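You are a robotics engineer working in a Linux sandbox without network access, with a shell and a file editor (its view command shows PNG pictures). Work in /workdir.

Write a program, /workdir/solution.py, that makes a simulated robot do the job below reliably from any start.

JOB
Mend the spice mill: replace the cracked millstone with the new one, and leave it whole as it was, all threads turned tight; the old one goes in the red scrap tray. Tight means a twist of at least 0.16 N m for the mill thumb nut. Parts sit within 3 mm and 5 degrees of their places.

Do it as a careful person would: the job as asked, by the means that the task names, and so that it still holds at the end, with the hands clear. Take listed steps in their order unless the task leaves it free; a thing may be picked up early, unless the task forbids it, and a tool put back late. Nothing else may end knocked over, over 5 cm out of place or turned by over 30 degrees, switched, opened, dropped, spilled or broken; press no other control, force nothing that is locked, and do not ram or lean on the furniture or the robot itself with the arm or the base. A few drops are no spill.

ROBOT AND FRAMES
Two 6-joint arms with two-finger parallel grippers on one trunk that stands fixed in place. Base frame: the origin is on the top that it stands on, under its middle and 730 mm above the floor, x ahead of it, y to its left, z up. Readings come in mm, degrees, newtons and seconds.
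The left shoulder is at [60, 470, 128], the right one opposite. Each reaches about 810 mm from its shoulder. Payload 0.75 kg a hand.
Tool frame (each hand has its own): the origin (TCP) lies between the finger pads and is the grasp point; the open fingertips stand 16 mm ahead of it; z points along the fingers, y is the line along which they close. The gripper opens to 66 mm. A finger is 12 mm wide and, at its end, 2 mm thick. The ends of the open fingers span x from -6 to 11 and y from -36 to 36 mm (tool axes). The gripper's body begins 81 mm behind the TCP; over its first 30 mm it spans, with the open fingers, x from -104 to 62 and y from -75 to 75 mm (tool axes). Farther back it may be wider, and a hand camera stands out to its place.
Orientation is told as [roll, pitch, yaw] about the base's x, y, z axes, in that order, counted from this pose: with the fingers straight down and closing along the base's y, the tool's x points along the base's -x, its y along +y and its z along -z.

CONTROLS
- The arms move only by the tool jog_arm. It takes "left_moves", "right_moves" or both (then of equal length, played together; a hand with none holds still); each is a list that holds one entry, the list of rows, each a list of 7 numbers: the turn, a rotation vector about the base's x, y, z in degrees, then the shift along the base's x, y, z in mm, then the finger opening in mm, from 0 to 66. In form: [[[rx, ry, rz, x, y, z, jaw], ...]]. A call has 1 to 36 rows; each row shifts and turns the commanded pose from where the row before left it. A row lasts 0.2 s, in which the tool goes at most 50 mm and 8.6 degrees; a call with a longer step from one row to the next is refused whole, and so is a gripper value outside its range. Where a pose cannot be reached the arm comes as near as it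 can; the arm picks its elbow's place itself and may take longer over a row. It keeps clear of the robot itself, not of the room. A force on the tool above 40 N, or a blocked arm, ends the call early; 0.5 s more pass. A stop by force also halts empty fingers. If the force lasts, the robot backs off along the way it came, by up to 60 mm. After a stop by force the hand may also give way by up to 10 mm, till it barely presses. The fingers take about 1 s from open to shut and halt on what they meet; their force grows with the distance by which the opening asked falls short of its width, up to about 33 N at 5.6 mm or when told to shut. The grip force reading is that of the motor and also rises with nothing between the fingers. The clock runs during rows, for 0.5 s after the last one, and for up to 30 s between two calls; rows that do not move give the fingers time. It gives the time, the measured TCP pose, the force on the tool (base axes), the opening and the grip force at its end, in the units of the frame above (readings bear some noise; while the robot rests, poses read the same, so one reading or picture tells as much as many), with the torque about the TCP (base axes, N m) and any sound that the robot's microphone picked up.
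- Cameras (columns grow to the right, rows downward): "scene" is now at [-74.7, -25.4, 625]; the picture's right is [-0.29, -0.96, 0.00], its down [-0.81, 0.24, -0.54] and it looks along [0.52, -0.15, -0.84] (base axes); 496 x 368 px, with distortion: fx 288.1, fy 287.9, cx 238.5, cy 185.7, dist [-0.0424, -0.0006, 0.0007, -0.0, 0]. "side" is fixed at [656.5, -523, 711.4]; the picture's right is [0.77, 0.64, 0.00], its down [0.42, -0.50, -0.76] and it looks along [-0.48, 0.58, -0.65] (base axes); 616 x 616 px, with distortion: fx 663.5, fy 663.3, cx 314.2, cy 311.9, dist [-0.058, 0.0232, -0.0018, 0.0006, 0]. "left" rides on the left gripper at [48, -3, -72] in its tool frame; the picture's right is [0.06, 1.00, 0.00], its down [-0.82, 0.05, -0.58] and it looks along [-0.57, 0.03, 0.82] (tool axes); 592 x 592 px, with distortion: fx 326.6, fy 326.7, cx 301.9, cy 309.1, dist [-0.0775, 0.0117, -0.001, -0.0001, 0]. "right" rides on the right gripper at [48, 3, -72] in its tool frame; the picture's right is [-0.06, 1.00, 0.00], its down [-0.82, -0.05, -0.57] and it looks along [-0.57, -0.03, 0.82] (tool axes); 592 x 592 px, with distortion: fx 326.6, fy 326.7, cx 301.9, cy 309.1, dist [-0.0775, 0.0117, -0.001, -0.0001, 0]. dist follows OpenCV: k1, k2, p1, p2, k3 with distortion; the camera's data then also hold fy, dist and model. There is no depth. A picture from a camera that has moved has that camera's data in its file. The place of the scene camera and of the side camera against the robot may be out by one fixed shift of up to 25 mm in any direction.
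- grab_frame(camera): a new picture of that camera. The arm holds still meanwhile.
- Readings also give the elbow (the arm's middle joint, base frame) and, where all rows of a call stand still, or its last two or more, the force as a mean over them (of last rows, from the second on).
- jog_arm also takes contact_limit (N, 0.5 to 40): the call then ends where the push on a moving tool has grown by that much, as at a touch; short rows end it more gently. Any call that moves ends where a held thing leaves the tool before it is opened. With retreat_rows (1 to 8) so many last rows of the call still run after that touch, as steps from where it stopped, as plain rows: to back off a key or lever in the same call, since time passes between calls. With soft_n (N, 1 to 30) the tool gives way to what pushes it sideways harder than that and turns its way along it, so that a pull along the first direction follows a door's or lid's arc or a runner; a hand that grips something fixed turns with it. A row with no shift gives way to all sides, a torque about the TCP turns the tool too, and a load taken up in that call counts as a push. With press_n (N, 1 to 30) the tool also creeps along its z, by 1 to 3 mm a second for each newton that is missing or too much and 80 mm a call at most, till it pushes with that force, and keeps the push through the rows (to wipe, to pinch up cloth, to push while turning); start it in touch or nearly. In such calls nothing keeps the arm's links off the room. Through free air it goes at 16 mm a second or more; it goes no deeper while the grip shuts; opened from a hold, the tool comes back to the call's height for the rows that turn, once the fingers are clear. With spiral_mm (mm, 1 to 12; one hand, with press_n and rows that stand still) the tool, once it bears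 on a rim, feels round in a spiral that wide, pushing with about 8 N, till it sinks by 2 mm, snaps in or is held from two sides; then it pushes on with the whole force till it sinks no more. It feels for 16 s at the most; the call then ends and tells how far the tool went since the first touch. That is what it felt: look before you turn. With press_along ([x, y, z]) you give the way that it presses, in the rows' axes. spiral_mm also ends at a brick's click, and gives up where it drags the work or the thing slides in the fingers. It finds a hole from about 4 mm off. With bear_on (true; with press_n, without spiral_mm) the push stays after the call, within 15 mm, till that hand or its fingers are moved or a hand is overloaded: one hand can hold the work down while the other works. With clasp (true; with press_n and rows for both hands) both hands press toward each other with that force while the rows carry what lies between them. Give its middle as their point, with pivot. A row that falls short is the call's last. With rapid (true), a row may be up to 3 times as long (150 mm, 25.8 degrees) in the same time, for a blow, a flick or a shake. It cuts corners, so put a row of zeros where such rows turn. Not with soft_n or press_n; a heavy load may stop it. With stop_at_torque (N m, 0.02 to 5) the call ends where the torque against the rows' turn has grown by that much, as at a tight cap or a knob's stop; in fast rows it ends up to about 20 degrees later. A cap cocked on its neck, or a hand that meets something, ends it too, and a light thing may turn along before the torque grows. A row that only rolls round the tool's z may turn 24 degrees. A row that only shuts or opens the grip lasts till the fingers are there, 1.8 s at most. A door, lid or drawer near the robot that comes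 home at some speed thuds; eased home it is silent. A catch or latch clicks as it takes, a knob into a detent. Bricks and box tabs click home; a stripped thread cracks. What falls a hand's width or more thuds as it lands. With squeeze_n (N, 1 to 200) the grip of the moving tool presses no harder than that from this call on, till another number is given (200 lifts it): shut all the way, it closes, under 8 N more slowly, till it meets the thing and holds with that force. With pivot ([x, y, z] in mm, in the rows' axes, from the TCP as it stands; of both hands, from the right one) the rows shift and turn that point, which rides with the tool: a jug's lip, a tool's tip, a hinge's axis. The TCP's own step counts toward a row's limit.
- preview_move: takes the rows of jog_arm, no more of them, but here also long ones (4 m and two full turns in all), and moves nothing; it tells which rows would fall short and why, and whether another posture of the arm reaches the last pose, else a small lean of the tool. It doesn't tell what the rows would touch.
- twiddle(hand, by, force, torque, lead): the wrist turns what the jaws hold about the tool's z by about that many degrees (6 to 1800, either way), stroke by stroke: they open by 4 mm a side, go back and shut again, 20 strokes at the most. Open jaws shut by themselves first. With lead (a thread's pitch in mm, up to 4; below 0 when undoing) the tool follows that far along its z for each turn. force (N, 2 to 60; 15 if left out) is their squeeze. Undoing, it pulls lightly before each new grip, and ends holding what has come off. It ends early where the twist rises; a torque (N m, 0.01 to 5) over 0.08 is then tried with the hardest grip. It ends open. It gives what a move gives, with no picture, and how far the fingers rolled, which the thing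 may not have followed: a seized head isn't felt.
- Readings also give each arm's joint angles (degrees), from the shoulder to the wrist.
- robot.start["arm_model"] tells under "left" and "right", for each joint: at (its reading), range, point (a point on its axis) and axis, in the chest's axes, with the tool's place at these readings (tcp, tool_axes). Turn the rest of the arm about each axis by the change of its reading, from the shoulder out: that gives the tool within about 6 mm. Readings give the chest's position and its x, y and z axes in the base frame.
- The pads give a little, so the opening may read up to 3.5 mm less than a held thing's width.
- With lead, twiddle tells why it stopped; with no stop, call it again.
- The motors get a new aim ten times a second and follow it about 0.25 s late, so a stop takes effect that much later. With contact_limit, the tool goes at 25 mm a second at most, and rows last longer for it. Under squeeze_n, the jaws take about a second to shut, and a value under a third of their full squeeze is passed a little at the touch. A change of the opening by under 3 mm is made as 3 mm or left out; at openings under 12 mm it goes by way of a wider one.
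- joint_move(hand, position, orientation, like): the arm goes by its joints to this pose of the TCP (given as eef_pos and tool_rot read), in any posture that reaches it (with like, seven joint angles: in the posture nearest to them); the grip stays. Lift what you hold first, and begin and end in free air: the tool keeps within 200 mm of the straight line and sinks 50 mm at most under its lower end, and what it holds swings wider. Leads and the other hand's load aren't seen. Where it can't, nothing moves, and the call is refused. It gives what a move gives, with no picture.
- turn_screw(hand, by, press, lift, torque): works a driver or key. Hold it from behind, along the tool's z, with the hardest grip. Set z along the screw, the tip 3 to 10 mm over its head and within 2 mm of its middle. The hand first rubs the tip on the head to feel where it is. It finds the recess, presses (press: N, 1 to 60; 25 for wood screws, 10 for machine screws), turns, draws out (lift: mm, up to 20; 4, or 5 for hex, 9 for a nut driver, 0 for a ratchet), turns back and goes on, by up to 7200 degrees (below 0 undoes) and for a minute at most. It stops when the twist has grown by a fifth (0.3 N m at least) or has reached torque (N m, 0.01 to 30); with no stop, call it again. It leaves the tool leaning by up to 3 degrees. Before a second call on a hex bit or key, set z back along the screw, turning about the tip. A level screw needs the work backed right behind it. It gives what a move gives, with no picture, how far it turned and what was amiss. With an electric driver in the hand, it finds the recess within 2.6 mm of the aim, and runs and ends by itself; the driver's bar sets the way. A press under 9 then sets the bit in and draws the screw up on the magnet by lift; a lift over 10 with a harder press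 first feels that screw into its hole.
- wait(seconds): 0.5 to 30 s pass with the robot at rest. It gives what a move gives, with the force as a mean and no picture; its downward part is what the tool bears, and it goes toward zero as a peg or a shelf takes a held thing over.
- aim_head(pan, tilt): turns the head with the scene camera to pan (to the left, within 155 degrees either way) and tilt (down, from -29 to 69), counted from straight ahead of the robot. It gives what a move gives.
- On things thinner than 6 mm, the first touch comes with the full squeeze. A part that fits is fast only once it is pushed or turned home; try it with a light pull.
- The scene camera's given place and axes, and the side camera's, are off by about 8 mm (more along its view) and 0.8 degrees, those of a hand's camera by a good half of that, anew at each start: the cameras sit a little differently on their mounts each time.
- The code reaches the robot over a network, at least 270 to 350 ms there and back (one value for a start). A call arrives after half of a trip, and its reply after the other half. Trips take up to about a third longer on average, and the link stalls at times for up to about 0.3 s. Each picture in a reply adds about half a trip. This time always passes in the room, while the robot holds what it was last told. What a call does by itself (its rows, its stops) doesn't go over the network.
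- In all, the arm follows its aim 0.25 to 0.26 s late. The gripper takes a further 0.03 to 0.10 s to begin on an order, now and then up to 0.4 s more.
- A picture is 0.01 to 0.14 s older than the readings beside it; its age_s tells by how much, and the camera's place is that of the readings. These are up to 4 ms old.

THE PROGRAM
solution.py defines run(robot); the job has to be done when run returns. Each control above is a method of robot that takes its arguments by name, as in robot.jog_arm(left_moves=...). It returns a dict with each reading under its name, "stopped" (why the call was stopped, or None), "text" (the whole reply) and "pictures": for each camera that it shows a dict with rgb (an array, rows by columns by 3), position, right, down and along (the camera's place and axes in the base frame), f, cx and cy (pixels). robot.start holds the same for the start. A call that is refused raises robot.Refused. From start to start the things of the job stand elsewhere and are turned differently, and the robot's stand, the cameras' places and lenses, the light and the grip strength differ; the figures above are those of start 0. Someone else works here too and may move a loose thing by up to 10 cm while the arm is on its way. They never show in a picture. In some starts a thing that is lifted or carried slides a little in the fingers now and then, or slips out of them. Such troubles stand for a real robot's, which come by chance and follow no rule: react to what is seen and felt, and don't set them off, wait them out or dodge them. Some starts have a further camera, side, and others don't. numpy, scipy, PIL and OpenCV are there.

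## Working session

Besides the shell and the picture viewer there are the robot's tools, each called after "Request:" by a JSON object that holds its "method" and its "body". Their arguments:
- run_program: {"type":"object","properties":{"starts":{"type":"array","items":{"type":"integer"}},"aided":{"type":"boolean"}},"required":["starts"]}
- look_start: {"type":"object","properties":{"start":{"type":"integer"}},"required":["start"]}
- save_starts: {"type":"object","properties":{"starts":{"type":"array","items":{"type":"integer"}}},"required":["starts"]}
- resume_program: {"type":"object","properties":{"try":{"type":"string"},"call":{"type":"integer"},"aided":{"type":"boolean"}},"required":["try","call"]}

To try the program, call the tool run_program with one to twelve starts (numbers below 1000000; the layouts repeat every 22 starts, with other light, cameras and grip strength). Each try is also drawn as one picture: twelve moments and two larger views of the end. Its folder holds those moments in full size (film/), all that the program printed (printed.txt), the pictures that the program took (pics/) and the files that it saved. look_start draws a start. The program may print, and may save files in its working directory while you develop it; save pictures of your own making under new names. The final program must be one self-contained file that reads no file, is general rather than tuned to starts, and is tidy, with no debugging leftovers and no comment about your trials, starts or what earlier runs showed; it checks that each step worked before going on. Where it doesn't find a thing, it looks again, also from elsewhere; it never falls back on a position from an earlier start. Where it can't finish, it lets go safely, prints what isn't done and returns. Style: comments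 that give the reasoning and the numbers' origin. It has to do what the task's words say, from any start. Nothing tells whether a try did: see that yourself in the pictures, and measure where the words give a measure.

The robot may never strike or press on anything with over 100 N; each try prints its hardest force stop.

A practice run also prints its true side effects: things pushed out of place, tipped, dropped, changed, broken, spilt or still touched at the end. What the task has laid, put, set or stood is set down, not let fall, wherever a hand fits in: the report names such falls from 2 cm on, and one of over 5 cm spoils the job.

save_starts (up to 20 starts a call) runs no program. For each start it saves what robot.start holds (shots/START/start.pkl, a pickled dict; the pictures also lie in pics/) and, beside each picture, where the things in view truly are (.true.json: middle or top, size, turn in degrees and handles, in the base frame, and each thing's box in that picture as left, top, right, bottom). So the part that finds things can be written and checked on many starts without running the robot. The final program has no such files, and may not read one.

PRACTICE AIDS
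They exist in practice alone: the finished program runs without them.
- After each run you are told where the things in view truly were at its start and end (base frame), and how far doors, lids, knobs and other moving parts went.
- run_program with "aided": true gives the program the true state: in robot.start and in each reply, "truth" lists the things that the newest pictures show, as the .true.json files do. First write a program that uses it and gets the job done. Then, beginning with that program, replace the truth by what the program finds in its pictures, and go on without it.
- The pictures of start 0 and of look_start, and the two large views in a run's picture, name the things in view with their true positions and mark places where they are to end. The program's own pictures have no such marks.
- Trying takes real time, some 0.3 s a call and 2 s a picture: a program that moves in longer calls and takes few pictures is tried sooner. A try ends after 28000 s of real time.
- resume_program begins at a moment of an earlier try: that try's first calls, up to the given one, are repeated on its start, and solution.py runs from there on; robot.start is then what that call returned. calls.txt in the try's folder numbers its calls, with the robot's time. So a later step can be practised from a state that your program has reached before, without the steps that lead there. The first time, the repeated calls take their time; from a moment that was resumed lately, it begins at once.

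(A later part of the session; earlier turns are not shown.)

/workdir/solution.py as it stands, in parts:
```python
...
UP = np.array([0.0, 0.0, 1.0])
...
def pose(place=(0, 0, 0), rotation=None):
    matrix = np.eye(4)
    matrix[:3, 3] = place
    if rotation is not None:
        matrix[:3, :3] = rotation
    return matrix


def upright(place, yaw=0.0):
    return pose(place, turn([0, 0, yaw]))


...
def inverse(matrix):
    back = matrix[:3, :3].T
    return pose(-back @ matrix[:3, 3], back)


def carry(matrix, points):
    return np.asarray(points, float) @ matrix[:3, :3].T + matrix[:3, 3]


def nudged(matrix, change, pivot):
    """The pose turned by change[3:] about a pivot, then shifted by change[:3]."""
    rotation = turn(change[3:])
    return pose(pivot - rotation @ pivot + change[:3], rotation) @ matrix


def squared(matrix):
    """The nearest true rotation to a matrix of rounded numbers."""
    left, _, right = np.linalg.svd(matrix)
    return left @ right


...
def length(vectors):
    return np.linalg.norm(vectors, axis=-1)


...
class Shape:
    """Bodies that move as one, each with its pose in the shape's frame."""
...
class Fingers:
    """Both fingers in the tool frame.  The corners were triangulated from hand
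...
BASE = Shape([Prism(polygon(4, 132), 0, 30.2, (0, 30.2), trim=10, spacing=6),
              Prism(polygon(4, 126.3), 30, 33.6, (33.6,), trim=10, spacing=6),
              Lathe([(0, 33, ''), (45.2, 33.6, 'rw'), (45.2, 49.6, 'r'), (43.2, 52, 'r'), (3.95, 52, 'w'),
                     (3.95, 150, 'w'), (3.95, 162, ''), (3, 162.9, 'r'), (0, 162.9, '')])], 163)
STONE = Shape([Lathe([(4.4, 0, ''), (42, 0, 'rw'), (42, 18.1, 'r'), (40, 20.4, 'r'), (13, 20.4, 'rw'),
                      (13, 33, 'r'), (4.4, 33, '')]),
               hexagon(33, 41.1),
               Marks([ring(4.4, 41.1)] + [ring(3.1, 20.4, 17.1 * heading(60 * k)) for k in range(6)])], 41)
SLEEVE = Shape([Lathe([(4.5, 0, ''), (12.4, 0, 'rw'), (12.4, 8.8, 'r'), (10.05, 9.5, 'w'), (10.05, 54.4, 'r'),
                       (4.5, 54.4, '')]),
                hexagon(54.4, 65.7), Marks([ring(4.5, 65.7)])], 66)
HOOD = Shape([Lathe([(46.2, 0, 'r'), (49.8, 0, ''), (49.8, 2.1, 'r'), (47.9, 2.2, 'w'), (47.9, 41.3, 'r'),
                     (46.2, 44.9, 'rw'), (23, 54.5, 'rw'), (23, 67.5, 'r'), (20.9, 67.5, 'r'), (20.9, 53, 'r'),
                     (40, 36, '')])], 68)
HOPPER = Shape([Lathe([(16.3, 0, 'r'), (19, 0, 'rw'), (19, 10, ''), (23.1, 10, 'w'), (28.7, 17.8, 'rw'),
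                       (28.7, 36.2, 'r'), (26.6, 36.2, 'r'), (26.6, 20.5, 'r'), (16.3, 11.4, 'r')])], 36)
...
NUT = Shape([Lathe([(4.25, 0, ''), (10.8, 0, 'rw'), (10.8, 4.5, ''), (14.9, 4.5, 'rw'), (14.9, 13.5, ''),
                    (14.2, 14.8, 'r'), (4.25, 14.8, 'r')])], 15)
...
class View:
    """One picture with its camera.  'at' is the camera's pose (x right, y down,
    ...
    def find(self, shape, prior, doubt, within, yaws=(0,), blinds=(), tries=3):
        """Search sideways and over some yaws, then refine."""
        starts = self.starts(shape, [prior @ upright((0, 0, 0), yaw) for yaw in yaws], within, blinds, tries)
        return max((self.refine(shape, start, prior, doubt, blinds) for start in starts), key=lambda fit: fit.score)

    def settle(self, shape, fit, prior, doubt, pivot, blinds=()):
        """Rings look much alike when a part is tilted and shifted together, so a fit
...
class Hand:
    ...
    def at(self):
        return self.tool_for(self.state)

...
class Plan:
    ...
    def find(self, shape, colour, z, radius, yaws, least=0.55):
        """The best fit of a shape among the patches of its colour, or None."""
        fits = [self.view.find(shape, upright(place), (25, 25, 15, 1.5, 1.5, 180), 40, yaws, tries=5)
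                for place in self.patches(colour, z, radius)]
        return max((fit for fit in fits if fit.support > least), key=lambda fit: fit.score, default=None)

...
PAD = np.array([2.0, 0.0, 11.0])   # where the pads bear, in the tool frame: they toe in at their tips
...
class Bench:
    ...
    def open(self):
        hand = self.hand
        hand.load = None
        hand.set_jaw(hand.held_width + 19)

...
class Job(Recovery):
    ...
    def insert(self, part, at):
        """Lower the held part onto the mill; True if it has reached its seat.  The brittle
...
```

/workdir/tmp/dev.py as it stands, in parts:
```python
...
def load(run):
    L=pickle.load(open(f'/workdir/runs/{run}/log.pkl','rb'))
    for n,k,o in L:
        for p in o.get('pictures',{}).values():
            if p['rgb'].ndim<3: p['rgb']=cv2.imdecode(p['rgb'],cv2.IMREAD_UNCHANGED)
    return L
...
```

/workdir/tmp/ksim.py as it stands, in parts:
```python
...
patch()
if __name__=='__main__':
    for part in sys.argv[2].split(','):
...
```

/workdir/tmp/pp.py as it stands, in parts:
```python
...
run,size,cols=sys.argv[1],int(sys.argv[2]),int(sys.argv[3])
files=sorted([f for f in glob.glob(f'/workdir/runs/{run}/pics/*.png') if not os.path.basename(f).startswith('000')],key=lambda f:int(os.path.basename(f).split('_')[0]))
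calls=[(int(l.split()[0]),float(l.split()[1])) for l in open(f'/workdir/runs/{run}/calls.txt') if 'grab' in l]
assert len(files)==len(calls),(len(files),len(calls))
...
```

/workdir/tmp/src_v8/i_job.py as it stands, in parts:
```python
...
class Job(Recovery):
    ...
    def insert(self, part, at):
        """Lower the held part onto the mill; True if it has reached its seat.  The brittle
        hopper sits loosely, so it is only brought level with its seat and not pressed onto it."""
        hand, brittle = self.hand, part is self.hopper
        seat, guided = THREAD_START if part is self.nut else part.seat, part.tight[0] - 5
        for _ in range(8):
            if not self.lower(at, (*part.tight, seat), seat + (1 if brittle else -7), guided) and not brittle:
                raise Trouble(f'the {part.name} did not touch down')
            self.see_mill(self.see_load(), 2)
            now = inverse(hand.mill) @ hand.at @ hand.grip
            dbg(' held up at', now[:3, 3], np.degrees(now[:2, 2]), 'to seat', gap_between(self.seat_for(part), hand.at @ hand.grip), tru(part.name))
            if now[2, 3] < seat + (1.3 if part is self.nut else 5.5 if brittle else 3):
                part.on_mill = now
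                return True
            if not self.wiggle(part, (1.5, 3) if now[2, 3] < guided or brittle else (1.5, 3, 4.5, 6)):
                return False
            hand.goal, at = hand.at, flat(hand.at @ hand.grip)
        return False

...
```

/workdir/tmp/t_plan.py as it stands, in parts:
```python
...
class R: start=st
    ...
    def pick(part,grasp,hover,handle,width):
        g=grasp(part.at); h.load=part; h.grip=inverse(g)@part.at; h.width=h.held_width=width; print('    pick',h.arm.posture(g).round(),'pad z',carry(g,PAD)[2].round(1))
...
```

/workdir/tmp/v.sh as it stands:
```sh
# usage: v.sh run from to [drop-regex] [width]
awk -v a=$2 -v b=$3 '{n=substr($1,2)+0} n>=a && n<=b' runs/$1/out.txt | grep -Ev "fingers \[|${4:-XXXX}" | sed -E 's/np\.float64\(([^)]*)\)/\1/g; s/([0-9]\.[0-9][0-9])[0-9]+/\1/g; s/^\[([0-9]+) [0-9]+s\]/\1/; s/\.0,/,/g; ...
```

```bash
cd /workdir; cat > tmp/ns.py <<'E'
import sys,glob,os,json,re,numpy as np
sys.path.insert(0,'/workdir/runs/029_start65')
from solution import *
from PIL import Image
from multiprocessing import Pool
np.set_printoptions(suppress=True,precision=1,linewidth=200)
TR={58:(133,27,-90),59:(185,-26,64),60:(146,-34,85),61:(165,-7,-126),62:(170,-84,75),63:(148,68,116),64:(177,2,96),65:(221,31,85),66:(186,-92,100),67:(148,66,-112),68:(150,32,96),69:(169,-5,70)}
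def mount(side):
    s=1 if side=='left' else -1
    return pose([48,-3*s,-72],squared(np.column_stack([[0.06*s,1,0],[-0.82,0.05*s,-0.575],[-0.57,0.03*s,0.82]])))
def one(st):
    run=f'029_start{st}'; out=[f'== {st}']
    files=sorted([f for f in glob.glob(f'/workdir/runs/{run}/pics/*.png') if not os.path.basename(f).startswith('000')],key=lambda f:int(os.path.basename(f).split('_')[0]))
    calls=[(int(l.split()[0]),float(l.split()[1])) for l in open(f'/workdir/runs/{run}/calls.txt') if 'grab' in l]
    x,y,yaw=TR[st]; mill=upright([x,y,0],yaw)
    shape=Shape([BASE,(STONE,pose(52*UP)),(SLEEVE,pose(85*UP)),(HOOD,pose(33.8*UP)),(HOPPER,pose(92*UP))],163)
    for f,c in list(zip(files,calls))[-(26 if st==65 else 16):]:
        if 'scene' in f: continue
        side='left' if 'left' in f else 'right'
        pic=json.load(open(f[:-3]+'json')); pic['rgb']=np.array(Image.open(f).convert('RGB'))
        v=View(pic); tool=v.at@inverse(mount(side)); p=carry(tool,PAD)
        if length(p[:2]-[x,y])>35 or p[2]>205: continue
        best=None
        for w in (30,49):
            v.blinds=[(Fingers(w+2),tool)]
            for dz in (168,178):
                g=upright([p[0],p[1],p[2]-dz],yaw)
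                g=nudged(g,np.r_[0,0,0,np.degrees(np.cross(UP,-tool[:3,2]))*0.7],p)
                fit=v.find(shape,g,(10,10,10,5,5,5),15)
                if best is None or fit.score>best[0].score: best=fit,w
        m,w=best; v.blinds=[(Fingers(w+2),tool)]
        fs=[]
        for dz in (0,5,-4):
            g=pose(p+(dz-9.5)*m.at[:3,2],m.at[:3,:3]); d=(4,4,4,6,6,6)
            n=v.find(NUT,g,d,6); fs.append(v.settle(NUT,n,g,d,9.5*UP))
        n=max(fs,key=lambda f:f.score); N=inverse(m.at)@n.at; T=inverse(m.at)@tool; G=inverse(tool)@n.at
        out.append(f'{c[0]} {c[1]:.0f}s mill {m.support:.2f} nut {n.support:.2f} at {N[:3,3]} lean {np.degrees(N[:2,2])} | tool lean {np.degrees(-T[:2,2])} read {np.degrees(-tool[:2,2])} z {p[2]:.1f} | grip {G[:3,3]} {np.degrees(G[:2,2])}')
    return '\n'.join(out)
if __name__=='__main__':
    for o in Pool(8).map(one,[int(a) for a in sys.argv[1:]]): print(o)
E
nproc; time OMP_NUM_THREADS=1 python3 tmp/ns.py 65 58 59 60 61 62 63 64 66 67 68 69 > tmp/ns.out; awk '/==/{k=0;s=$2} {k++; if(s==65||k<=5)print}' tmp/ns.out
```

```text
2
== 65
878 1504s mill 0.46 nut 0.94 at [  2.   -0.4 172.1] lean [ 3.1 -0.4] | tool lean [-0.7 -0.1] read [-0.3 -2.7] z 186.2 | grip [ 4.3  4.6 26.5] [-3.6 -0.8]
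884 1514s mill 0.53 nut 0.92 at [  3.1   0.  171.5] lean [ 1.6 -0.5] | tool lean [-2.4 -0.8] read [-0.9 -5.5] z 184.8 | grip [ 4.5  4.4 26.1] [-4.  -0.3]
897 1530s mill 0.64 nut 1.00 at [  3.2  -0.7 161.8] lean [8.7 2.7] | tool lean [-1.6  0.6] read [-1.5 -4.5] z 171.5 | grip [ 3.9  4.3 27. ] [-10.5   0.5]
903 1545s mill 0.66 nut 0.98 at [  3.5  -0.8 161.2] lean [3.5 5.2] | tool lean [-0.4  0.5] read [-1.2 -3.3] z 170.7 | grip [ 3.3  4.2 26.8] [-6.1  0.8]
905 1553s mill 0.67 nut 0.97 at [  3.5  -0.5 161. ] lean [5.5 1.7] | tool lean [-1.  1.] read [-1.9 -3.9] z 170.6 | grip [ 3.4  4.5 27. ] [-6.6 -0.2]
960 1645s mill 0.51 nut 0.90 at [  1.7  -0.8 174.7] lean [1.8 1.9] | tool lean [-1.1  0.3] read [-0.8 -3.1] z 187.7 | grip [ 5.7  4.2 26.5] [-3.1  1.2]
966 1656s mill 0.51 nut 0.96 at [  2.8  -0.5 170.4] lean [ 1.9 -0.6] | tool lean [-1.6 -1.6] read [ 0.1 -5.1] z 185.3 | grip [ 5.9  4.4 26.4] [-3.6  0.6]
979 1671s mill 0.64 nut 1.00 at [  3.6  -0.1 162.9] lean [8.2 2.5] | tool lean [-2.3 -0.2] read [-0.8 -5.2] z 172.3 | grip [ 5.8  4.2 26.4] [-10.8   1.2]
992 1689s mill 0.43 nut 0.98 at [  5.8   1.1 160.5] lean [5.9 0.8] | tool lean [-6.4 -0.9] read [ -0.  -13.1] z 170.0 | grip [ 6.2  4.5 25.7] [-12.3  -0.4]
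995 1702s mill 0.36 nut 1.00 at [  6.7   3.  161.9] lean [6.  2.6] | tool lean [-5.9 -0.7] read [  0.9 -13.7] z 158.1 | grip [ 2.2  5.2 15.9] [-10.5  -6.4]
997 1713s mill 0.36 nut 0.86 at [ 13.7   3.3 163.1] lean [8.9 2.4] | tool lean [-3.6 -0.8] read [  0.8 -14.5] z 153.6 | grip [ 0.8  4.4 10.6] [-12.8   1.5]
1001 1719s mill 0.34 nut 0.91 at [  9.    1.2 165.5] lean [9.4 1.9] | tool lean [-5.1 -1.8] read [  1.3 -16.1] z 154.1 | grip [ 1.2  4.4 10.3] [-14.7   1.5]
1016 1740s mill 0.32 nut 0.59 at [ 14.5   3.3 149.8] lean [4.4 3.9] | tool lean [-5.9 -1.8] read [  4.6 -21. ] z 157.5 | grip [-0.8  4.4 27.6] [-10.3   5.7]
1020 1746s mill 0.33 nut 0.61 at [ 12.4   5.4 149.4] lean [15.  -3.1] | tool lean [-7.1 -1.8] read [  4.9 -22.1] z 158.2 | grip [ 1.5  6.2 27.7] [-21.7  -2.2]
1030 1758s mill 0.28 nut 0.52 at [  4.8   2.9 159.3] lean [12.  -6.5] | tool lean [-7.9 -2.8] read [  5.2 -22.3] z 177.2 | grip [ 5.   6.4 18.1] [-19.7  -3.2]
1039 1769s mill 0.34 nut 0.93 at [  7.8   5.1 173.8] lean [5.7 4. ] | tool lean [-4.3 -0.8] read [  3.1 -12.4] z 158.4 | grip [-1.4  4.1 12.2] [-10.3   3.9]
== 58
742 1257s mill 0.60 nut 0.92 at [ -2.4  -0.5 173.7] lean [-1.1  0.1] | tool lean [0.3 0.5] read [0.4 1. ] z 184.8 | grip [ 0.7  1.7 19.1] [-1.3  0.6]
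752 1270s mill 0.56 nut 0.97 at [ -2.9   1.8 160. ] lean [-2.6  0.8] | tool lean [-0.6  0.6] read [0.4 1.7] z 170.6 | grip [-0.5  1.5 18.4] [-2.   0.1]
755 1283s mill 0.52 nut 0.94 at [ -2.9   1.8 158.6] lean [-2.6 -0.2] | tool lean [-0.7  1.3] read [0.6 1.9] z 169.2 | grip [-0.5  1.5 18.3] [-2.3  0.5]
758 1293s mill 0.51 nut 0.99 at [ -3.1   2.2 158.7] lean [-1.7  0.9] | tool lean [0.5 0.8] read [0.6 0.7] z 164.3 | grip [ 0.1 -1.6 13.9] [-2.   0.7]
== 59
746 1226s mill 0.43 nut 0.85 at [ -0.1   0.3 175.6] lean [-4.6  0.1] | tool lean [-1.1 -0.5] read [-0.7  0.4] z 180.6 | grip [ 9.4  1.2 14.2] [-3.6 -0.1]
752 1236s mill 0.47 nut 0.88 at [ -2.   -0.7 176.5] lean [-0.  -1.1] | tool lean [ 2.9 -0.4] read [0.6 5.4] z 182.3 | grip [ 9.1  1.  14.5] [-2.8  1. ]
761 1247s mill 0.36 nut 0.92 at [ -3.8  -1.  160.5] lean [-4.1  0. ] | tool lean [1.1 0.3] read [0.  5.5] z 166.1 | grip [ 8.5  1.1 14.5] [-5.  1.]
764 1260s mill 0.40 nut 0.83 at [ -4.   -1.5 159.1] lean [-2.9 -1.5] | tool lean [1.7 0.3] read [-0.2  5.6] z 163.7 | grip [ 8.4  1.3 13.2] [-4.9 -0.7]
== 60
949 1946s mill 0.57 nut 0.94 at [  0.7  -1.5 175.8] lean [-1.7  1.1] | tool lean [ 1.6 -0.5] read [-0.2  3.2] z 182.0 | grip [ 0.8 -0.4 20.9] [-3.6 -0.2]
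958 1957s mill 0.55 nut 0.96 at [ -0.7  -1.1 160.4] lean [-1.7  0.8] | tool lean [ 2.6 -1.1] read [0.9 4. ] z 166.4 | grip [ 0.6 -0.5 21.1] [-4.7 -0.1]
961 1970s mill 0.45 nut 0.89 at [ -3.6  -2.3 160.5] lean [-2.8 -1.6] | tool lean [ 0.6 -2.4] read [1.3 4.4] z 163.8 | grip [ 0.6 -0.3 19. ] [-3.2 -1.4]
964 1979s mill 0.48 nut 0.99 at [  0.1  -0.7 162.2] lean [-1.5  1.6] | tool lean [ 3.2 -1.2] read [1.4 5.1] z 160.8 | grip [ 1.7 -0.8 17.2] [-5.5  0.8]
== 61
741 1231s mill 0.66 nut 0.96 at [  1.1   0.4 177. ] lean [0.2 0.5] | tool lean [-1.8  0.1] read [1.4 0.7] z 187.0 | grip [ 3.5  2.8 12.2] [-2.1  0.2]
750 1242s mill 0.45 nut 0.97 at [  5.2   0.8 159.6] lean [3.4 0.7] | tool lean [0.3 0.6] read [2.1 0.8] z 170.2 | grip [ 3.1  2.9 12.6] [-3.2 -0.1]
753 1255s mill 0.56 nut 0.93 at [  2.6   0.8 159.5] lean [1.7 1.5] | tool lean [-0.6  0.7] read [2.1 0.7] z 167.9 | grip [ 2.8  3.  11.5] [-2.3 -0.9]
756 1265s mill 0.43 nut 0.97 at [  4.7   1.1 160.5] lean [3.2 0.3] | tool lean [-0.4  0.6] read [2.2 0.9] z 166.8 | grip [ 3.   2.1 10.2] [-3.6  0.2]
== 62
720 1142s mill 0.57 nut 0.89 at [  2.3  -1.4 176.5] lean [-0.7  0.3] | tool lean [-0.9  0.3] read [-0.3 -0.2] z 183.3 | grip [ 0.9 -2.7 18.7] [ 0.2 -0.1]
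726 1152s mill 0.54 nut 0.94 at [  1.4  -1.8 174.8] lean [ 1.9 -0.4] | tool lean [1.7 0.3] read [0.2 2.7] z 182.6 | grip [ 0.6 -3.  19.2] [0.4 0.6]
736 1163s mill 0.58 nut 0.97 at [  0.8  -0.8 160.2] lean [-0.7  1.1] | tool lean [0.5 0.7] read [0.5 2.3] z 166.7 | grip [ 1.6 -2.8 18.6] [-1.3  0.1]
739 1176s mill 0.63 nut 0.95 at [ -0.1  -0.6 158.8] lean [-0.9 -0.9] | tool lean [-0.4  0.1] read [0.6 2. ] z 165.2 | grip [ 1.4 -3.1 18.4] [-0.8  0.8]
== 63
761 1293s mill 0.65 nut 0.93 at [  1.4  -0.9 176.8] lean [ 0.9 -0.7] | tool lean [-1.2 -0.5] read [ 1.8 -2.4] z 187.7 | grip [ 8.8  8.9 12.1] [-1.8  0.9]
769 1302s mill 0.64 nut 0.91 at [  1.5  -1.8 160.3] lean [ 1.4 -1.6] | tool lean [-1.5 -0.4] read [ 1.6 -2.8] z 170.5 | grip [ 7.9  8.9 11.6] [-3.1  0.4]
772 1315s mill 0.61 nut 0.94 at [  2.1  -1.9 158.9] lean [0.7 0.3] | tool lean [-1.2 -0.8] read [ 2.  -2.6] z 169.0 | grip [ 7.2  8.7 11.4] [-2.   0.9]
775 1324s mill 0.37 nut 0.95 at [  4.4  -2.2 163.4] lean [ 2.5 -0.9] | tool lean [-0.3 -0.7] read [ 2.  -3.1] z 166.2 | grip [8.7 8.6 8.3] [-2.2  1.8]
== 64
743 1258s mill 0.61 nut 0.93 at [  3.   -1.5 177.4] lean [ 1.7 -1.4] | tool lean [-0.8 -0.3] read [2.8 0.8] z 191.7 | grip [ 7.4 -5.5 13.5] [-2.6 -0.7]
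753 1271s mill 0.50 nut 0.91 at [  3.1  -2.  160.7] lean [ 3.1 -2.5] | tool lean [-0.4  0.3] read [ 2.3 -0.2] z 174.3 | grip [ 6.8 -5.2 13.5] [-3.9 -2.1]
756 1284s mill 0.40 nut 0.88 at [  1.9  -1.6 164.4] lean [ 1.8 -2.2] | tool lean [-1.4 -0.2] read [ 2.1 -0.2] z 171.1 | grip [ 6.1 -5.1 11.8] [-2.2 -3.1]
759 1293s mill 0.33 nut 0.90 at [  4.8  -2.6 165.2] lean [ 3.5 -1.9] | tool lean [-0.7 -0.3] read [ 2.4 -0.6] z 167.5 | grip [ 5.5 -6.7  8.1] [-4.5  0.1]
== 66
1073 2177s mill 0.48 nut 0.87 at [ -0.3   1.7 176.3] lean [-1.8  1.5] | tool lean [0.4 0.8] read [-2.5  2.8] z 180.3 | grip [ 2.3  2.  16.7] [-2.   1.1]
1079 2187s mill 0.55 nut 0.81 at [ -0.8   0.4 177.3] lean [-0.6  1.6] | tool lean [1.8 0.5] read [-2.3  4.7] z 181.1 | grip [ 2.8  2.  16. ] [-2.5  1. ]
1088 2198s mill 0.49 nut 0.80 at [  1.8  -1.1 165.5] lean [ 7.9 -4.4] | tool lean [2.3 0.4] read [-2.6  4.6] z 165.8 | grip [ 4.3  2.1 15.7] [ 7.5 -0.2]
1091 2210s mill 0.39 nut 0.86 at [ -0.4  -0.2 159.3] lean [-2.6  0.5] | tool lean [1.5 1. ] read [-3.4  5.1] z 161.7 | grip [ 4.9  2.1 14.4] [-4.   1.1]
== 67
745 1197s mill 0.59 nut 0.93 at [ -0.8  -0.6 178.1] lean [-0.3 -0.4] | tool lean [1.4 2.3] read [ 6.4 -2.1] z 190.0 | grip [ 3.1 -1.4 18.3] [-2.5  2. ]
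754 1209s mill 0.50 nut 0.96 at [ -0.6   0.2 159.8] lean [-1.5 -0.3] | tool lean [1.7 2. ] read [ 6.1 -2.2] z 171.5 | grip [ 3.5 -1.2 18.2] [-3.7  1.2]
757 1222s mill 0.49 nut 0.96 at [ -1.1   0.7 160.3] lean [-2.  -0.7] | tool lean [0.9 2.5] read [ 6.1 -1.9] z 169.1 | grip [ 3.4 -1.  17. ] [-4.3 -0.5]
760 1232s mill 0.50 nut 0.99 at [ -0.9   0.1 158.8] lean [-1.9 -0.3] | tool lean [1.2 1.8] read [ 6.2 -2.2] z 168.0 | grip [ 3.4 -2.7 15.5] [-3.2  1.9]
== 68
743 1273s mill 0.63 nut 0.92 at [ -1.6  -0.8 178.2] lean [3.5 0.1] | tool lean [ 2.  -0.2] read [-2.2  3.2] z 186.6 | grip [ 5.9 -5.6 11.6] [-1.4  0.6]
749 1284s mill 0.51 nut 0.90 at [  3.3  -0.9 175.3] lean [ 0.3 -0.8] | tool lean [-1.2 -1.3] read [-0.8 -1. ] z 182.5 | grip [ 5.7 -5.7 11.8] [-1.3  0.8]
758 1295s mill 0.46 nut 0.95 at [  2.9   0.5 162. ] lean [2.6 0.4] | tool lean [-0.3  0.3] read [-1.1 -1. ] z 167.7 | grip [ 6.  -5.5 11.6] [-2.7  0.7]
761 1308s mill 0.48 nut 0.94 at [ -0.    0.3 162.6] lean [1.6 0.6] | tool lean [-1.4 -0.2] read [-1.1 -0.7] z 166.0 | grip [ 5.8 -5.4 11. ] [-3.  -0.6]
== 69
724 1252s mill 0.53 nut 0.96 at [ -1.9  -0.5 175. ] lean [-3.6 -0.1] | tool lean [ 0.1 -0.2] read [ 3.4 -0.6] z 186.6 | grip [ 3.3 -3.  14.5] [-3.7  0.7]
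730 1263s mill 0.48 nut 0.91 at [ -5.   -0.2 174.2] lean [-0.3  0.5] | tool lean [2.7 0.4] read [4.3 2.8] z 186.5 | grip [ 2.8 -3.  15. ] [-2.9  0.5]
744 1281s mill 0.54 nut 0.96 at [ -4.3  -0.  160. ] lean [-2.7 -0.7] | tool lean [1.1 0.2] read [3.5 0.8] z 171.9 | grip [ 1.9 -3.1 14.9] [-3.6  1.6]
750 1297s mill 0.56 nut 0.97 at [ -3.5  -0.6 159. ] lean [-2.7 -0.5] | tool lean [0.4 0.3] read [3.1 0.3] z 171.0 | grip [ 1.  -2.7 15.3] [-3.1 -0.6]
real	5m43.463s
user	11m9.298s
sys	0m5.162s
```

```bash
cd /workdir; for r in runs/02[0-7]_start*; do n=$(basename $r); [ -f $r/out.txt ] || continue; awk -v n=$n '/PUT ON mill thumb nut/{f=1} f&&/held up|started|wiggle|TROUBLE/{s=s " | " $0} /stroke/{f=0} END{if(s)print n, s}' $r/out.txt | sed -E 's/np\.float64\(([^)]*)\)/\1/g; s/([0-9]\.[0-9][0-9])[0-9]+/\1/g; s/ +/ /g; s/to seat \[[^]]*\]//g; s/T\[[^]]*\]+//g; s/\[[0-9]+ [0-9]+s\]//g; s/held up at/H/g; s/started/S/g; s/\[ /[/g; s/ \]/]/g; s/_start/_/; s/ +/ /g' | cut -c1-330; done
```

```text
021_0 | H [-0.5 -0. 160.2] [-0.9 0.2] | S -0.01 [0 0 2] 159.01 
021_1 | H [-0.8 -0.8 160.] [2. 0.1] | S -0.04 [0 0 4] 158.19 
021_11 | TROUBLE stopped in row 1 (left hand): the force on the tool passed its limit at 40 N (the readings are from after the stop); the commanded pose is now the measured one | TROUBLE stopped in row 1 (left hand): the force on the tool passed its limit at 40 N (the readings are from after the stop); the commanded pose is now 
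021_12 | H [-1.4 -0.4 160.3] [-1.2 -1.] | S -0.07 [3 6 6] 158.46 
021_14 | H [0.3 0.5 161.5] [2.3 6.2] | S -0.02 [-1 0 5] 159.97 
021_2 | H [1. 0.7 160.4] [-0. 1.] | S -0.02 [0 5 -1] 157.64 
021_3 | H [-0.8 1.1 165.3] [2.5 0.5] | wiggle 1.5 [0.7 -1.3 1.2 -0.2 0.1 0.] [-1 3 -2] -0.02 | wiggle 3 [0.1 -3.4 0.5 -0.2 0.1 -0.1] [0 -2 1] -0.72 | wiggle 4.5 [-0.6 -2.8 -1.2 -0.3 0.1 -0.] [1 -6 7] -2.41 | H [-0. -1.1 163.5] [-2.8 4.8] | wiggle 1.5 [0. -0.2 1.7 -1.3 -0.3 0.1] [0 1 7] -0.55 | wiggle 3 [0.8 0.9 -1.9 -0.6 -0.2 0.
021_7 | H [0.3 -0.8 159.6] [-1. -0.7] | S -0.04 [1 -2 -1] 157.8 
021_9 | H [-0. 0.2 160.2] [-1.6 -0.2] | S -0.02 [1 2 7] 158.01 
025_15 | H [0.5 -1.1 160.2] [-1.5 -1.4] | S -0.04 [2 2 2] 157.64 
025_16 | H [0.2 -0.2 159.8] [-0.8 0.6] | S -0.06 [0 1 4] 158.07 
025_17 | H [1.3 0.9 159.8] [-0.6 0.6] | S -0.08 [1 4 7] 158.36 
025_18 | H [0.3 -1.5 159.8] [-0.4 -0.8] | S -0.02 [0 -6 4] 157.4 
025_3 | H [2. -1.5 163.2] [-3.3 1.] | wiggle 1.5 [0.2 -0.4 -0.1 0.1 -0.5 0.1] [0 4 0] -2.59 | H [-0.2 0.8 161.] [1.2 0.9] | S -0.08 [-3 5 8] 157.21 
025_8 | TROUBLE let go on purpose | TROUBLE the fingers have met something | H [0.2 -0.9 159.8] [-0.3 -1.6] | S -0.07 [-1 -3 5] 157.74 
027_34 | H [0.9 -0.8 160.] [-1. -1.9] | S -0.05 [3 2 7] 157.39 
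027_35 | H [-0.1 0.3 161.1] [-5.5 0.2] | S 0.0 [2 2 4] 160.95 
027_36 | H [0.3 -0.2 159.8] [1.2 -0.] | S -0.06 [1 -3 3] 157.96 
027_37 | H [0.3 0.4 160.2] [-0.9 0.] | S -0.04 [1 1 4] 159.04 
027_38 | H [0.1 -1.2 159.5] [-0.5 -1.9] | S -0.06 [2 0 5] 157.65 
027_40 | H [1.1 -0.6 160.4] [-0.9 0.7] | S -0.03 [0 2 5] 157.29 
027_41 | H [-0.3 -0.9 162.4] [0.7 -0.1] | wiggle 1.5 [1.1 -1.4 0.3 -0.4 -0.2 0.4] [0 0 4] 0.09 | wiggle 3 [1.1 -1.3 0.3 -0.4 -0.2 0.6] [-1 0 4] 0.09 | wiggle 4.5 [0.7 -1.3 0.3 -0. -0. 0.4] [0 -1 9] 0.02 | wiggle 6 [0.4 0.3 -2.3 0.7 0.1 0.5] [-1 0 6] -2.58 | H [0.9 2.4 160.1] [0.2 1.6] | S -0.05 [0 -3 3] 158.15 
027_42 | H [0. 2. 161.8] [3.4 6.] | S -0.0 [0 1 -1] 162.75 | TROUBLE the mill thumb nut is not in its place | TROUBLE the mill thumb nut is not to be found | TROUBLE the mill thumb nut is not to be found | TROUBLE the mill thumb nut is not to be found | TROUBLE the mill thumb nut is not to be found | TROUBLE the mill thumb nut i
027_43 | H [-1. -0.2 162.7] [0.1 0.1] | wiggle 1.5 [-0. -1.3 2.7 -0.1 -0.5 0.2] [0 0 7] -0.46 | wiggle 3 [0.1 -1.5 2.7 0.1 -0.4 0.3] [0 -1 10] -0.48 | wiggle 4.5 [0.2 -1.7 2.8 0.2 -0.5 0.2] [1 -3 8] -0.29 | wiggle 6 [0.4 -0.5 -0.6 0.7 -0.2 0.5] [0 -1 8] -3.76 | H [1.3 -0.1 160.] [1.1 -0.1] | S -0.03 [0 -1 4] 157.2 
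027_44 | H [0.6 0.3 160.1] [-2. 0.4] | S -0.0 [1 0 4] 158.71 
027_45 | H [0.5 -0.6 159.8] [0.6 0.1] | S -0.03 [-1 2 2] 158.21 
```

```bash
cd /workdir; show(){ n=$(grep -m1 "PUT ON mill thumb nut" runs/$1/out.txt | sed -E 's/^\[([0-9]+).*/\1/'); e=$(grep -m1 " started" runs/$1/out.txt | sed -E 's/^\[([0-9]+).*/\1/'); echo "== $1"; sh tmp/v.sh $1 $((n+10)) $e "rise|part |close|PICK|handy|easiest" 135 | awk '/approach/{buf=""} {buf=buf "\n" $0} END{print buf}'; }; for r in 028_start48 027_start42 027_start35 021_start14 028_start57 028_start46; do show $r; done
```

```text
== 028_start48

774 lower 167.0 [1 .6 -3.1 -.7 .1 -.1] [1 7 1] 17.39
775 lower 165.5 [1 .6 -.2 .1 -.1 -.1] [1 6 1] 15.98
776 lower 164.0 [.9 -.3 -.8 0 0 -.1] [1 6 0] 16.64
777 lower 162.5 [.2 -.3 1 .1 .2 .3] [1 5 0] 15.31
778 lower 161.0 [.2 -.4 2.7 .1 .2 .3] [0 4 0] 13.14
779 again 161.0 [-.5 -.2 2.1 .2 .4 .1] [0 4 0] 12.41
780 lower 159.5 [.7 -.4 .7 .2 .3 -.1] [2 5 4] 12.78
781 lower 158.0 [.7 -.2 2.3 .6 .2 -.3] [1 5 4] 10.86
782 lower 156.5 [.5 -.2 3.9 .9 -.1 -.2] [1 6 6] 8.13
783 again 156.5 [.6 -.2 3.9 1 -.2 -.2] [2 5 0] 7.47
784 again 156.5 [.7 -.4 3.9 1 -.2 -.2] [1 2 -1] 10.57
785 again 156.5 [.7 -.4 4 1 -.2 -.2] [2 2 -3] 10.47
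786 again 156.5 [.7 -.4 4.1 1 -.2 -.2] [1 1 -1] 10.36
787 load nut [-.4 -.9 -.1 4.7 -2.9 0] .93 70 [.8 0 19.5] [-8 .8] 1
787 mill [.2 -.1 .8 .1 .3 -.1] .75 626 
787 held up at [-1 -.7 160.4] [-6.5 .4] to seat [.2 -1.2 160.4 5.7 -3.2 -.1] 
790 load nut [-.1 -.3 .3 -2.7 .4 .2] .93 72 [.6 -.2 19.2] [-5.4 1.7] 1
790 mill [.2 .2 -.3 0 .1 -.2] .8 600 
790 started .01 [0 -4 -3] [-4.2 4.2 164.2] 3.92 
== 027_start42

746 lower 165.5 [-.8 0 -.3 .5 .4 0] [-2 6 -3] 5.81
747 lower 164.0 [-.1 -1.7 -1 .2 0 -.2] [2 -6 0] 11.08
748 lower 162.5 [.8 -1.3 -1.9 .1 -.2 -.1] [2 -8 3] 12.52
749 lower 161.0 [.8 -1.3 -.5 -.3 -.3 0] [2 -10 3] 11.97
750 lower 159.5 [.7 -1.3 1.1 -.6 -.4 -.1] [3 -12 4] 10.58
751 lower 158.0 [.7 -1.4 2.7 -.7 -.5 -.1] [4 -12 5] 8.5
752 again 158.0 [.7 -1.4 2.5 -.8 -.5 -.1] [3 -14 6] 7.26
753 again 158.0 [.3 .2 3.1 -.8 -.5 0] [5 -14 6] 5.59
754 again 158.0 [0 1.6 3.4 -.5 -.4 .1] [2 -5 -3] 8.4
755 again 158.0 [0 1.5 3.5 -.5 -.4 .1] [3 -5 -4] 8.42
756 load nut [-.4 1.3 .5 -6.2 2.9 -.2] .9 71 [.7 .5 19.3] [-9 -2.3] 2
756 mill [0 3.3 1 -1.4 0 1.4] .7 587 
756 held up at [0 2 161.8] [3.4 6] to seat [-.2 1.9 161.8 -6.5 2.6 .1] 
758 started -.0 [0 1 -1] 162.75 
== 027_start35

747 lower 165.5 [-.2 -.2 0 -.1 .4 -.1] [-3 -3 -3] 4.82
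748 lower 164.0 [.9 1.2 1.5 .2 .1 -.2] [0 0 0] .18
749 lower 162.5 [1.2 1.9 .5 .2 .1 -.2] [1 1 2] .42
750 lower 161.0 [1.1 .9 -.2 0 .3 -.2] [0 0 7] .84
751 lower 159.5 [1.1 .9 1.3 0 .2 -.2] [3 3 9] -.58
752 load nut [-.5 -.2 0 3.2 -4.7 -.2] .97 71 [.3 0 20] [-6.5 -.1] 1
752 mill [.9 .4 -.1 0 .4 -.4] .73 489 
752 held up at [-.1 .3 161.1] [-5.5 .2] to seat [-.3 .2 161.1 3.2 -4.5 0] 
754 started .0 [2 2 4] 160.95 
== 021_start14

782 lower 165.5 [-1.3 .7 -.5 .3 .4 -.2] [0 4 -2] 5.82
783 lower 164.0 [.2 -.3 .4 .1 0 .2] [0 -1 0] 2.04
784 lower 162.5 [.9 -1.4 .6 0 -.2 .2] [0 0 1] 1.63
785 lower 161.0 [.4 -.4 .6 .2 -.2 .1] [0 -1 10] 1.3
786 load nut [-.1 .6 .1 -6.4 2.4 .2] .96 72 [1.7 0 19.7] [-8.5 -.2] T[133,27,169,66,6] 1
786 mill [-.2 .2 .4 -.2 0 -.3] .84 514 T[133,26,82,-90,0]
786 held up at [.3 .5 161.5] [2.3 6.2] to seat [.3 .5 161.5 -6.2 2.2 .1] T[133,27,169,66,6]
788 started -.02 [-1 0 5] 159.97 T[133,26,168,102,0]
== 028_start57

799 approach [1 -.7 -1.1 -.2 0 0]
800 load nut [.1 .2 .1 -.2 -.7 .3] .92 72 [3.3 -.1 19.1] [-4.6 -.2] 1
800 mill [.4 -.2 .1 0 .1 .1] .78 576 
800 change [2.4 -.8 -.2 .2 .7 0]
801 lower 169.06 [.9 -.2 .5 .1 -.2 0] [4 5 0] 13.8
802 lower 167.0 [.3 -.2 .4 .1 0 0] [4 5 1] 13.67
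803 lower 165.5 [.1 -.5 -1.3 0 0 0] [5 5 1] 15.17
804 lower 164.0 [0 -.6 .3 0 0 0] [3 5 1] 14.24
805 lower 162.5 [-.2 0 0 .2 0 0] [4 5 1] 14.4
806 lower 161.0 [-.2 .3 1.5 .3 -.1 0] [3 4 0] 12.91
807 lower 159.5 [-.5 .3 1.2 .4 -.2 0] [4 5 3] 12.46
808 lower 158.0 [-.5 .2 2.6 .6 -.3 -.1] [4 6 4] 10.46
809 again 158.0 [-.5 .2 2.6 .7 -.4 -.1] [4 5 5] 9.17
810 again 158.0 [-.5 .3 2.6 .9 -.5 -.1] [4 6 0] 8.83
811 again 158.0 [-.4 .3 2.7 .8 -.6 -.1] [4 7 1] 11.78
812 again 158.0 [-.4 .2 2.7 .8 -.6 -.1] [4 5 -1] 11.78
813 load nut [0 .4 0 .9 -.6 0] .93 72 [3.5 -.2 19.1] [-5.6 .2] 1
813 mill [.3 -.8 0 .1 .3 .1] .74 506 
813 held up at [-.1 .3 160.4] [-2 -.4] to seat [-.2 .2 160.4 1.5 -1.4 0] 
816 load nut [-.1 .1 -.1 .4 -.5 0] .92 72 [3.6 -.2 19.2] [-6.2 -.2] 1
816 mill [-.1 -.1 .4 .2 .2 0] .78 520 
816 started -.01 [2 4 1] [-.3 1.4 162.9] 4.22 
== 028_start46

740 approach [.2 -.5 0 .1 -.1 0]
741 load nut [0 -.1 0 -.3 .2 0] .93 72 [2.1 -.1 18.5] [-2.1 .2] 1
741 mill [.1 0 0 0 0 0] .82 672 
741 change [-.6 -1.1 0 .3 -.2 0]
742 lower 169.0 [1 .1 1 0 -.1 0] [0 -1 1] 3.85
743 lower 167.0 [.7 -.2 .7 0 -.2 0] [0 0 1] 3.64
744 lower 165.5 [.5 -.5 .1 0 -.2 0] [0 -1 0] 3.88
745 lower 164.0 [.2 .4 -.4 .1 -.1 .1] [1 -1 0] 4.31
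746 lower 162.5 [.2 .5 .4 .2 -.1 .1] [0 -1 1] 3.71
747 lower 161.0 [1 .6 -.6 .2 0 -.1] [1 0 6] 4.5
748 lower 159.5 [1 .6 .9 .2 -.1 -.1] [0 1 6] 3.29
749 lower 158.0 [1 .5 2.4 .1 -.1 -.1] [1 2 10] 1.34
750 load nut [-.1 -.8 0 -.6 .4 -.1] .97 72 [2.9 0 18.4] [-2.7 -.2] 1
750 mill [0 -.4 .1 .1 .1 0] .87 616 
750 held up at [-.1 -.1 160.3] [.6 .5] to seat [-.1 -.1 160.3 -.6 .5 -.1] 
753 load nut [-.3 .4 -.2 -.2 .7 0] .94 72 [2.5 .1 18.7] [-2.6 -.9] 1
753 mill [.3 -.2 0 .1 .1 -.1] .85 550 
753 started -.06 [0 2 5] [-.2 0 158.7] 1.13 
```

```bash
cd /workdir; cat > tmp/nl.py <<'E'
import glob,re,numpy as np
def vecs(l): return [np.array([float(x) for x in m.split()]) for m in re.findall(r'(?<![T\w])\[([-0-9. ]+)\]',l)]
for r in sorted(glob.glob('/workdir/runs/02[1578]_start*')):
    try: L=open(r+'/out.txt').read().split('\n')
    except: continue
    on=False; loads=[]; s=''
    for l in L:
        if 'PUT ON mill thumb nut' in l: on=True; pick=last; loads=[]; s=f'{r[-11:].replace("_start","_"):8s} picked x {pick[0][0]:4.1f} z {pick[0][2]:4.1f} {pick[1]}'
        if ' load mill thumb nut' in l:
            v=vecs(l.split('load',1)[1]); last=(v[1],v[2]); loads.append(last)
        if on and 'held up' in l:
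            v=vecs(l.split('held',1)[1]); s+=f' | hover {loads[0][1]} land {last[1]} z {v[0][2]} tilt {np.hypot(*v[1]):.1f}'
        if on and ' started' in l:
            print(s,'->',re.sub(r'T\[.*','',l.split('started')[1]).replace('  ',' ')); on=False
E
python3 tmp/nl.py | sed -E 's/ +/ /g; s/\[ /[/g; s/ \]/]/g' | cut -c1-230
```

```text
/021_0 picked x -0.9 z 19.8 [5.1 -0.6] | hover [-0.5 0.2] land [-1.1 -0.7] z 160.2 tilt 0.9 -> -0.01 [0 0 2] 159.01 
/021_1 picked x -0.6 z 19.9 [2.8 -1.5] | hover [-2.3 -0.2] land [-4.3 -0.7] z 160.0 tilt 2.0 -> -0.04 [0 0 4] 158.19 
021_11 picked x 1.4 z 16.4 [-2.6 -2.5] | hover [-2.5 -3.1] land [-3.4 -3.5] z 160.9 tilt 1.8 -> -0.01 [1 1 0] 163.16 
021_12 picked x 1.4 z 20.9 [1.7 1.1] | hover [-3.6 -0.3] land [-5.3 -0.3] z 160.3 tilt 1.6 -> -0.07 [3 6 6] 158.46 
021_14 picked x 0.8 z 21.2 [0.8 0.5] | hover [-1.8 1.2] land [-8.5 -0.2] z 161.5 tilt 6.6 -> -0.02 [-1 0 5] 159.97 
/021_2 picked x -1.4 z 20.6 [1.6 0.5] | hover [-0.9 0.8] land [-2. 1.] z 160.4 tilt 1.0 -> -0.02 [0 5 -1] 157.64 
/021_3 picked x -0.7 z 18.5 [-1.5 -1.9] | hover [-0.1 0.2] land [0.1 -2.2] z 165.3 tilt 2.5 | hover [-0.1 0.2] land [-4.4 -0.9] z 163.5 tilt 5.6 | hover [-0.1 0.2] land [-5.7 -1.7] z 160.3 tilt 1.6 -> -0.02 [0 4 10] 151.77 
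/021_7 picked x 0.0 z 20.3 [1.3 0.2] | hover [-1.9 0.5] land [-3.6 0.5] z 159.6 tilt 1.2 -> -0.04 [1 -2 -1] 157.8 
/021_9 picked x -1.7 z 19.9 [4.3 -1.7] | hover [-0.4 -0.9] land [-1.3 -2.4] z 160.2 tilt 1.6 -> -0.02 [1 2 7] 158.01 
025_15 picked x 1.1 z 19.3 [-0.6 -0.7] | hover [-3.3 -0.2] land [-5. 1.2] z 160.2 tilt 2.1 -> -0.04 [2 2 2] 157.64 
025_16 picked x 0.7 z 19.5 [-2.2 0.2] | hover [-3. 0.1] land [-3.9 -0.4] z 159.8 tilt 1.0 -> -0.06 [0 1 4] 158.07 
025_17 picked x 1.7 z 19.8 [-3.1 0.2] | hover [-3.5 0.4] land [-3.9 -0.1] z 159.8 tilt 0.8 -> -0.08 [1 4 7] 158.36 
025_18 picked x -0.3 z 19.5 [-0.9 -0.4] | hover [-1.6 -0.2] land [-2.9 -0.1] z 159.8 tilt 0.9 -> -0.02 [0 -6 4] 157.4 
/025_3 picked x -0.1 z 19.7 [0.5 -0.4] | hover [-1.1 -2.3] land [-2.6 0.] z 163.2 tilt 3.4 | hover [-1.1 -2.3] land [-3.5 -1.2] z 161.0 tilt 1.5 -> -0.08 [-3 5 8] 157.21 
/025_8 picked x 1.3 z 20.1 [-1.3 -0.3] | hover [-1.9 -0.6] land [-3.8 -0.3] z 159.8 tilt 1.6 -> -0.07 [-1 -3 5] 157.74 
027_34 picked x 1.3 z 20.5 [-2.8 3.2] | hover [-5.1 1.9] land [-7.3 2.3] z 160.0 tilt 2.1 -> -0.05 [3 2 7] 157.39 
027_35 picked x -1.2 z 22.0 [2.8 0.2] | hover [-0.9 -0.3] land [-6.5 -0.1] z 161.1 tilt 5.5 -> 0.0 [2 2 4] 160.95 
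027_36 picked x -0.5 z 20.1 [3.7 0.1] | hover [-3. -0.6] land [-4. -0.2] z 159.8 tilt 1.2 -> -0.06 [1 -3 3] 157.96 
027_37 picked x 0.3 z 20.4 [0.2 1.] | hover [-2.4 0.6] land [-3.8 0.7] z 160.2 tilt 0.9 -> -0.04 [1 1 4] 159.04 
027_38 picked x 0.6 z 21.9 [0.9 1.] | hover [-2.5 0.2] land [-5. 0.7] z 159.5 tilt 2.0 -> -0.06 [2 0 5] 157.65 
027_40 picked x -1.3 z 19.1 [2.5 -0.7] | hover [-5.4 -0.4] land [-6.5 -0.8] z 160.4 tilt 1.1 -> -0.03 [0 2 5] 157.29 
027_41 picked x -0.6 z 21.7 [2.4 -1.3] | hover [-0.7 0.2] land [-0.7 -0.6] z 162.4 tilt 0.7 | hover [-0.7 0.2] land [-1.3 -0.4] z 160.1 tilt 1.6 -> -0.05 [0 -3 3] 158.15 
027_42 picked x 0.6 z 21.1 [-0.1 0.6] | hover [-2.7 0.3] land [-9. -2.3] z 161.8 tilt 6.9 -> -0.0 [0 1 -1] 162.75 
027_43 picked x -0.8 z 21.2 [0.3 -0.5] | hover [-1.9 -0.5] land [-2.1 -0.7] z 162.7 tilt 0.1 | hover [-1.9 -0.5] land [-2.4 -1.] z 160.0 tilt 1.1 -> -0.03 [0 -1 4] 157.2 
027_44 picked x -1.8 z 20.2 [5. 1.8] | hover [-1. 0.7] land [-2.4 -0.9] z 160.1 tilt 2.0 -> -0.0 [1 0 4] 158.71 
027_45 picked x -0.2 z 19.6 [0.5 -0.7] | hover [-0.8 -0.4] land [-1.5 -0.2] z 159.8 tilt 0.6 -> -0.03 [-1 2 2] 158.21 
028_46 picked x 0.7 z 19.8 [0.6 1.1] | hover [-1.7 0.3] land [-2.7 -0.2] z 160.3 tilt 0.8 -> -0.06 [0 2 5] [-0.2 -0. 158.7] 1.13 
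028_47 picked x 0.4 z 19.6 [2.7 0.8] | hover [-2.2 0.7] land [-3.3 1.1] z 160.1 tilt 0.9 -> -0.05 [0 -3 5] [-0.3 -0.6 158.8] 1.17 
028_48 picked x 1.7 z 19.5 [-2.3 1.4] | hover [-2.4 1.1] land [-8. 0.8] z 160.4 tilt 6.5 -> 0.01 [0 -4 -3] [-4.2 4.2 164.2] 3.92 
028_48 picked x -1.2 z 23.5 [0.3 -0.6] | hover [0.4 0.2] land [-0.9 -0.4] z 159.4 tilt 1.7 -> -0.03 [1 3 9] [-0.6 -0.6 157.9] 1.93 
028_49 picked x 1.1 z 19.0 [-2.2 1.] | hover [-3. 1.] land [-3.9 1.1] z 159.9 tilt 0.8 -> -0.05 [0 -4 0] [0.4 0.3 158.5] 1.6 
028_50 picked x 0.0 z 20.3 [0.9 -0.2] | hover [-1.2 0.8] land [-3.1 0.9] z 160.0 tilt 1.9 -> -0.03 [1 1 7] [-1.9 -1. 158.8] 1.36 
028_51 picked x 0.3 z 19.0 [-0.2 -2.3] | hover [-2.6 -1.5] land [-2.2 -1.9] z 159.8 tilt 1.3 -> -0.04 [0 -1 7] [0.4 0.4 158.7] 0.96 
028_52 picked x -0.0 z 20.2 [-3.3 -1.1] | hover [-4.7 -1.6] land [-6.2 -0.8] z 159.8 tilt 1.7 -> -0.03 [1 -8 -3] [-0.4 -0.1 158.3] 2.23 
028_53 picked x 0.2 z 20.5 [4. -0.5] | hover [-3.3 -0.1] land [-5. 1.] z 160.1 tilt 1.9 -> -0.03 [0 0 3] [-0.2 -0.4 158.7] 1.48 
028_54 picked x 0.4 z 20.1 [-0.2 0.4] | hover [-0.9 0.1] land [-1.1 -0.1] z 160.1 tilt 0.7 -> -0.01 [1 1 6] [0.5 -0.1 158.9] 1.54 
028_55 picked x 0.6 z 20.8 [1. 0.9] | hover [-2.6 0.7] land [-4.2 -0.8] z 160.3 tilt 2.1 -> -0.04 [0 -2 6] [1.7 -1.2 159.2] 2.08 
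028_56 picked x -0.2 z 20.7 [3.3 -0.3] | hover [-3.4 0.9] land [-3.4 1.7] z 160.9 tilt 1.9 -> -0.05 [3 3 0] [1.2 -1.7 159.4] 1.67 
028_57 picked x 1.2 z 21.4 [-1.7 -0.8] | hover [-4.2 0.3] land [-5.6 0.2] z 160.4 tilt 2.0 -> -0.01 [2 4 1] [-0.3 1.4 162.9] 4.22 
028_57 picked x 0.9 z 19.4 [-1.5 -0.4] | hover [-2.6 0.7] land [-5.3 -0.1] z 160.1 tilt 1.6 -> -0.02 [1 1 1] [-0.1 0.5 158.6] 2.14 
```

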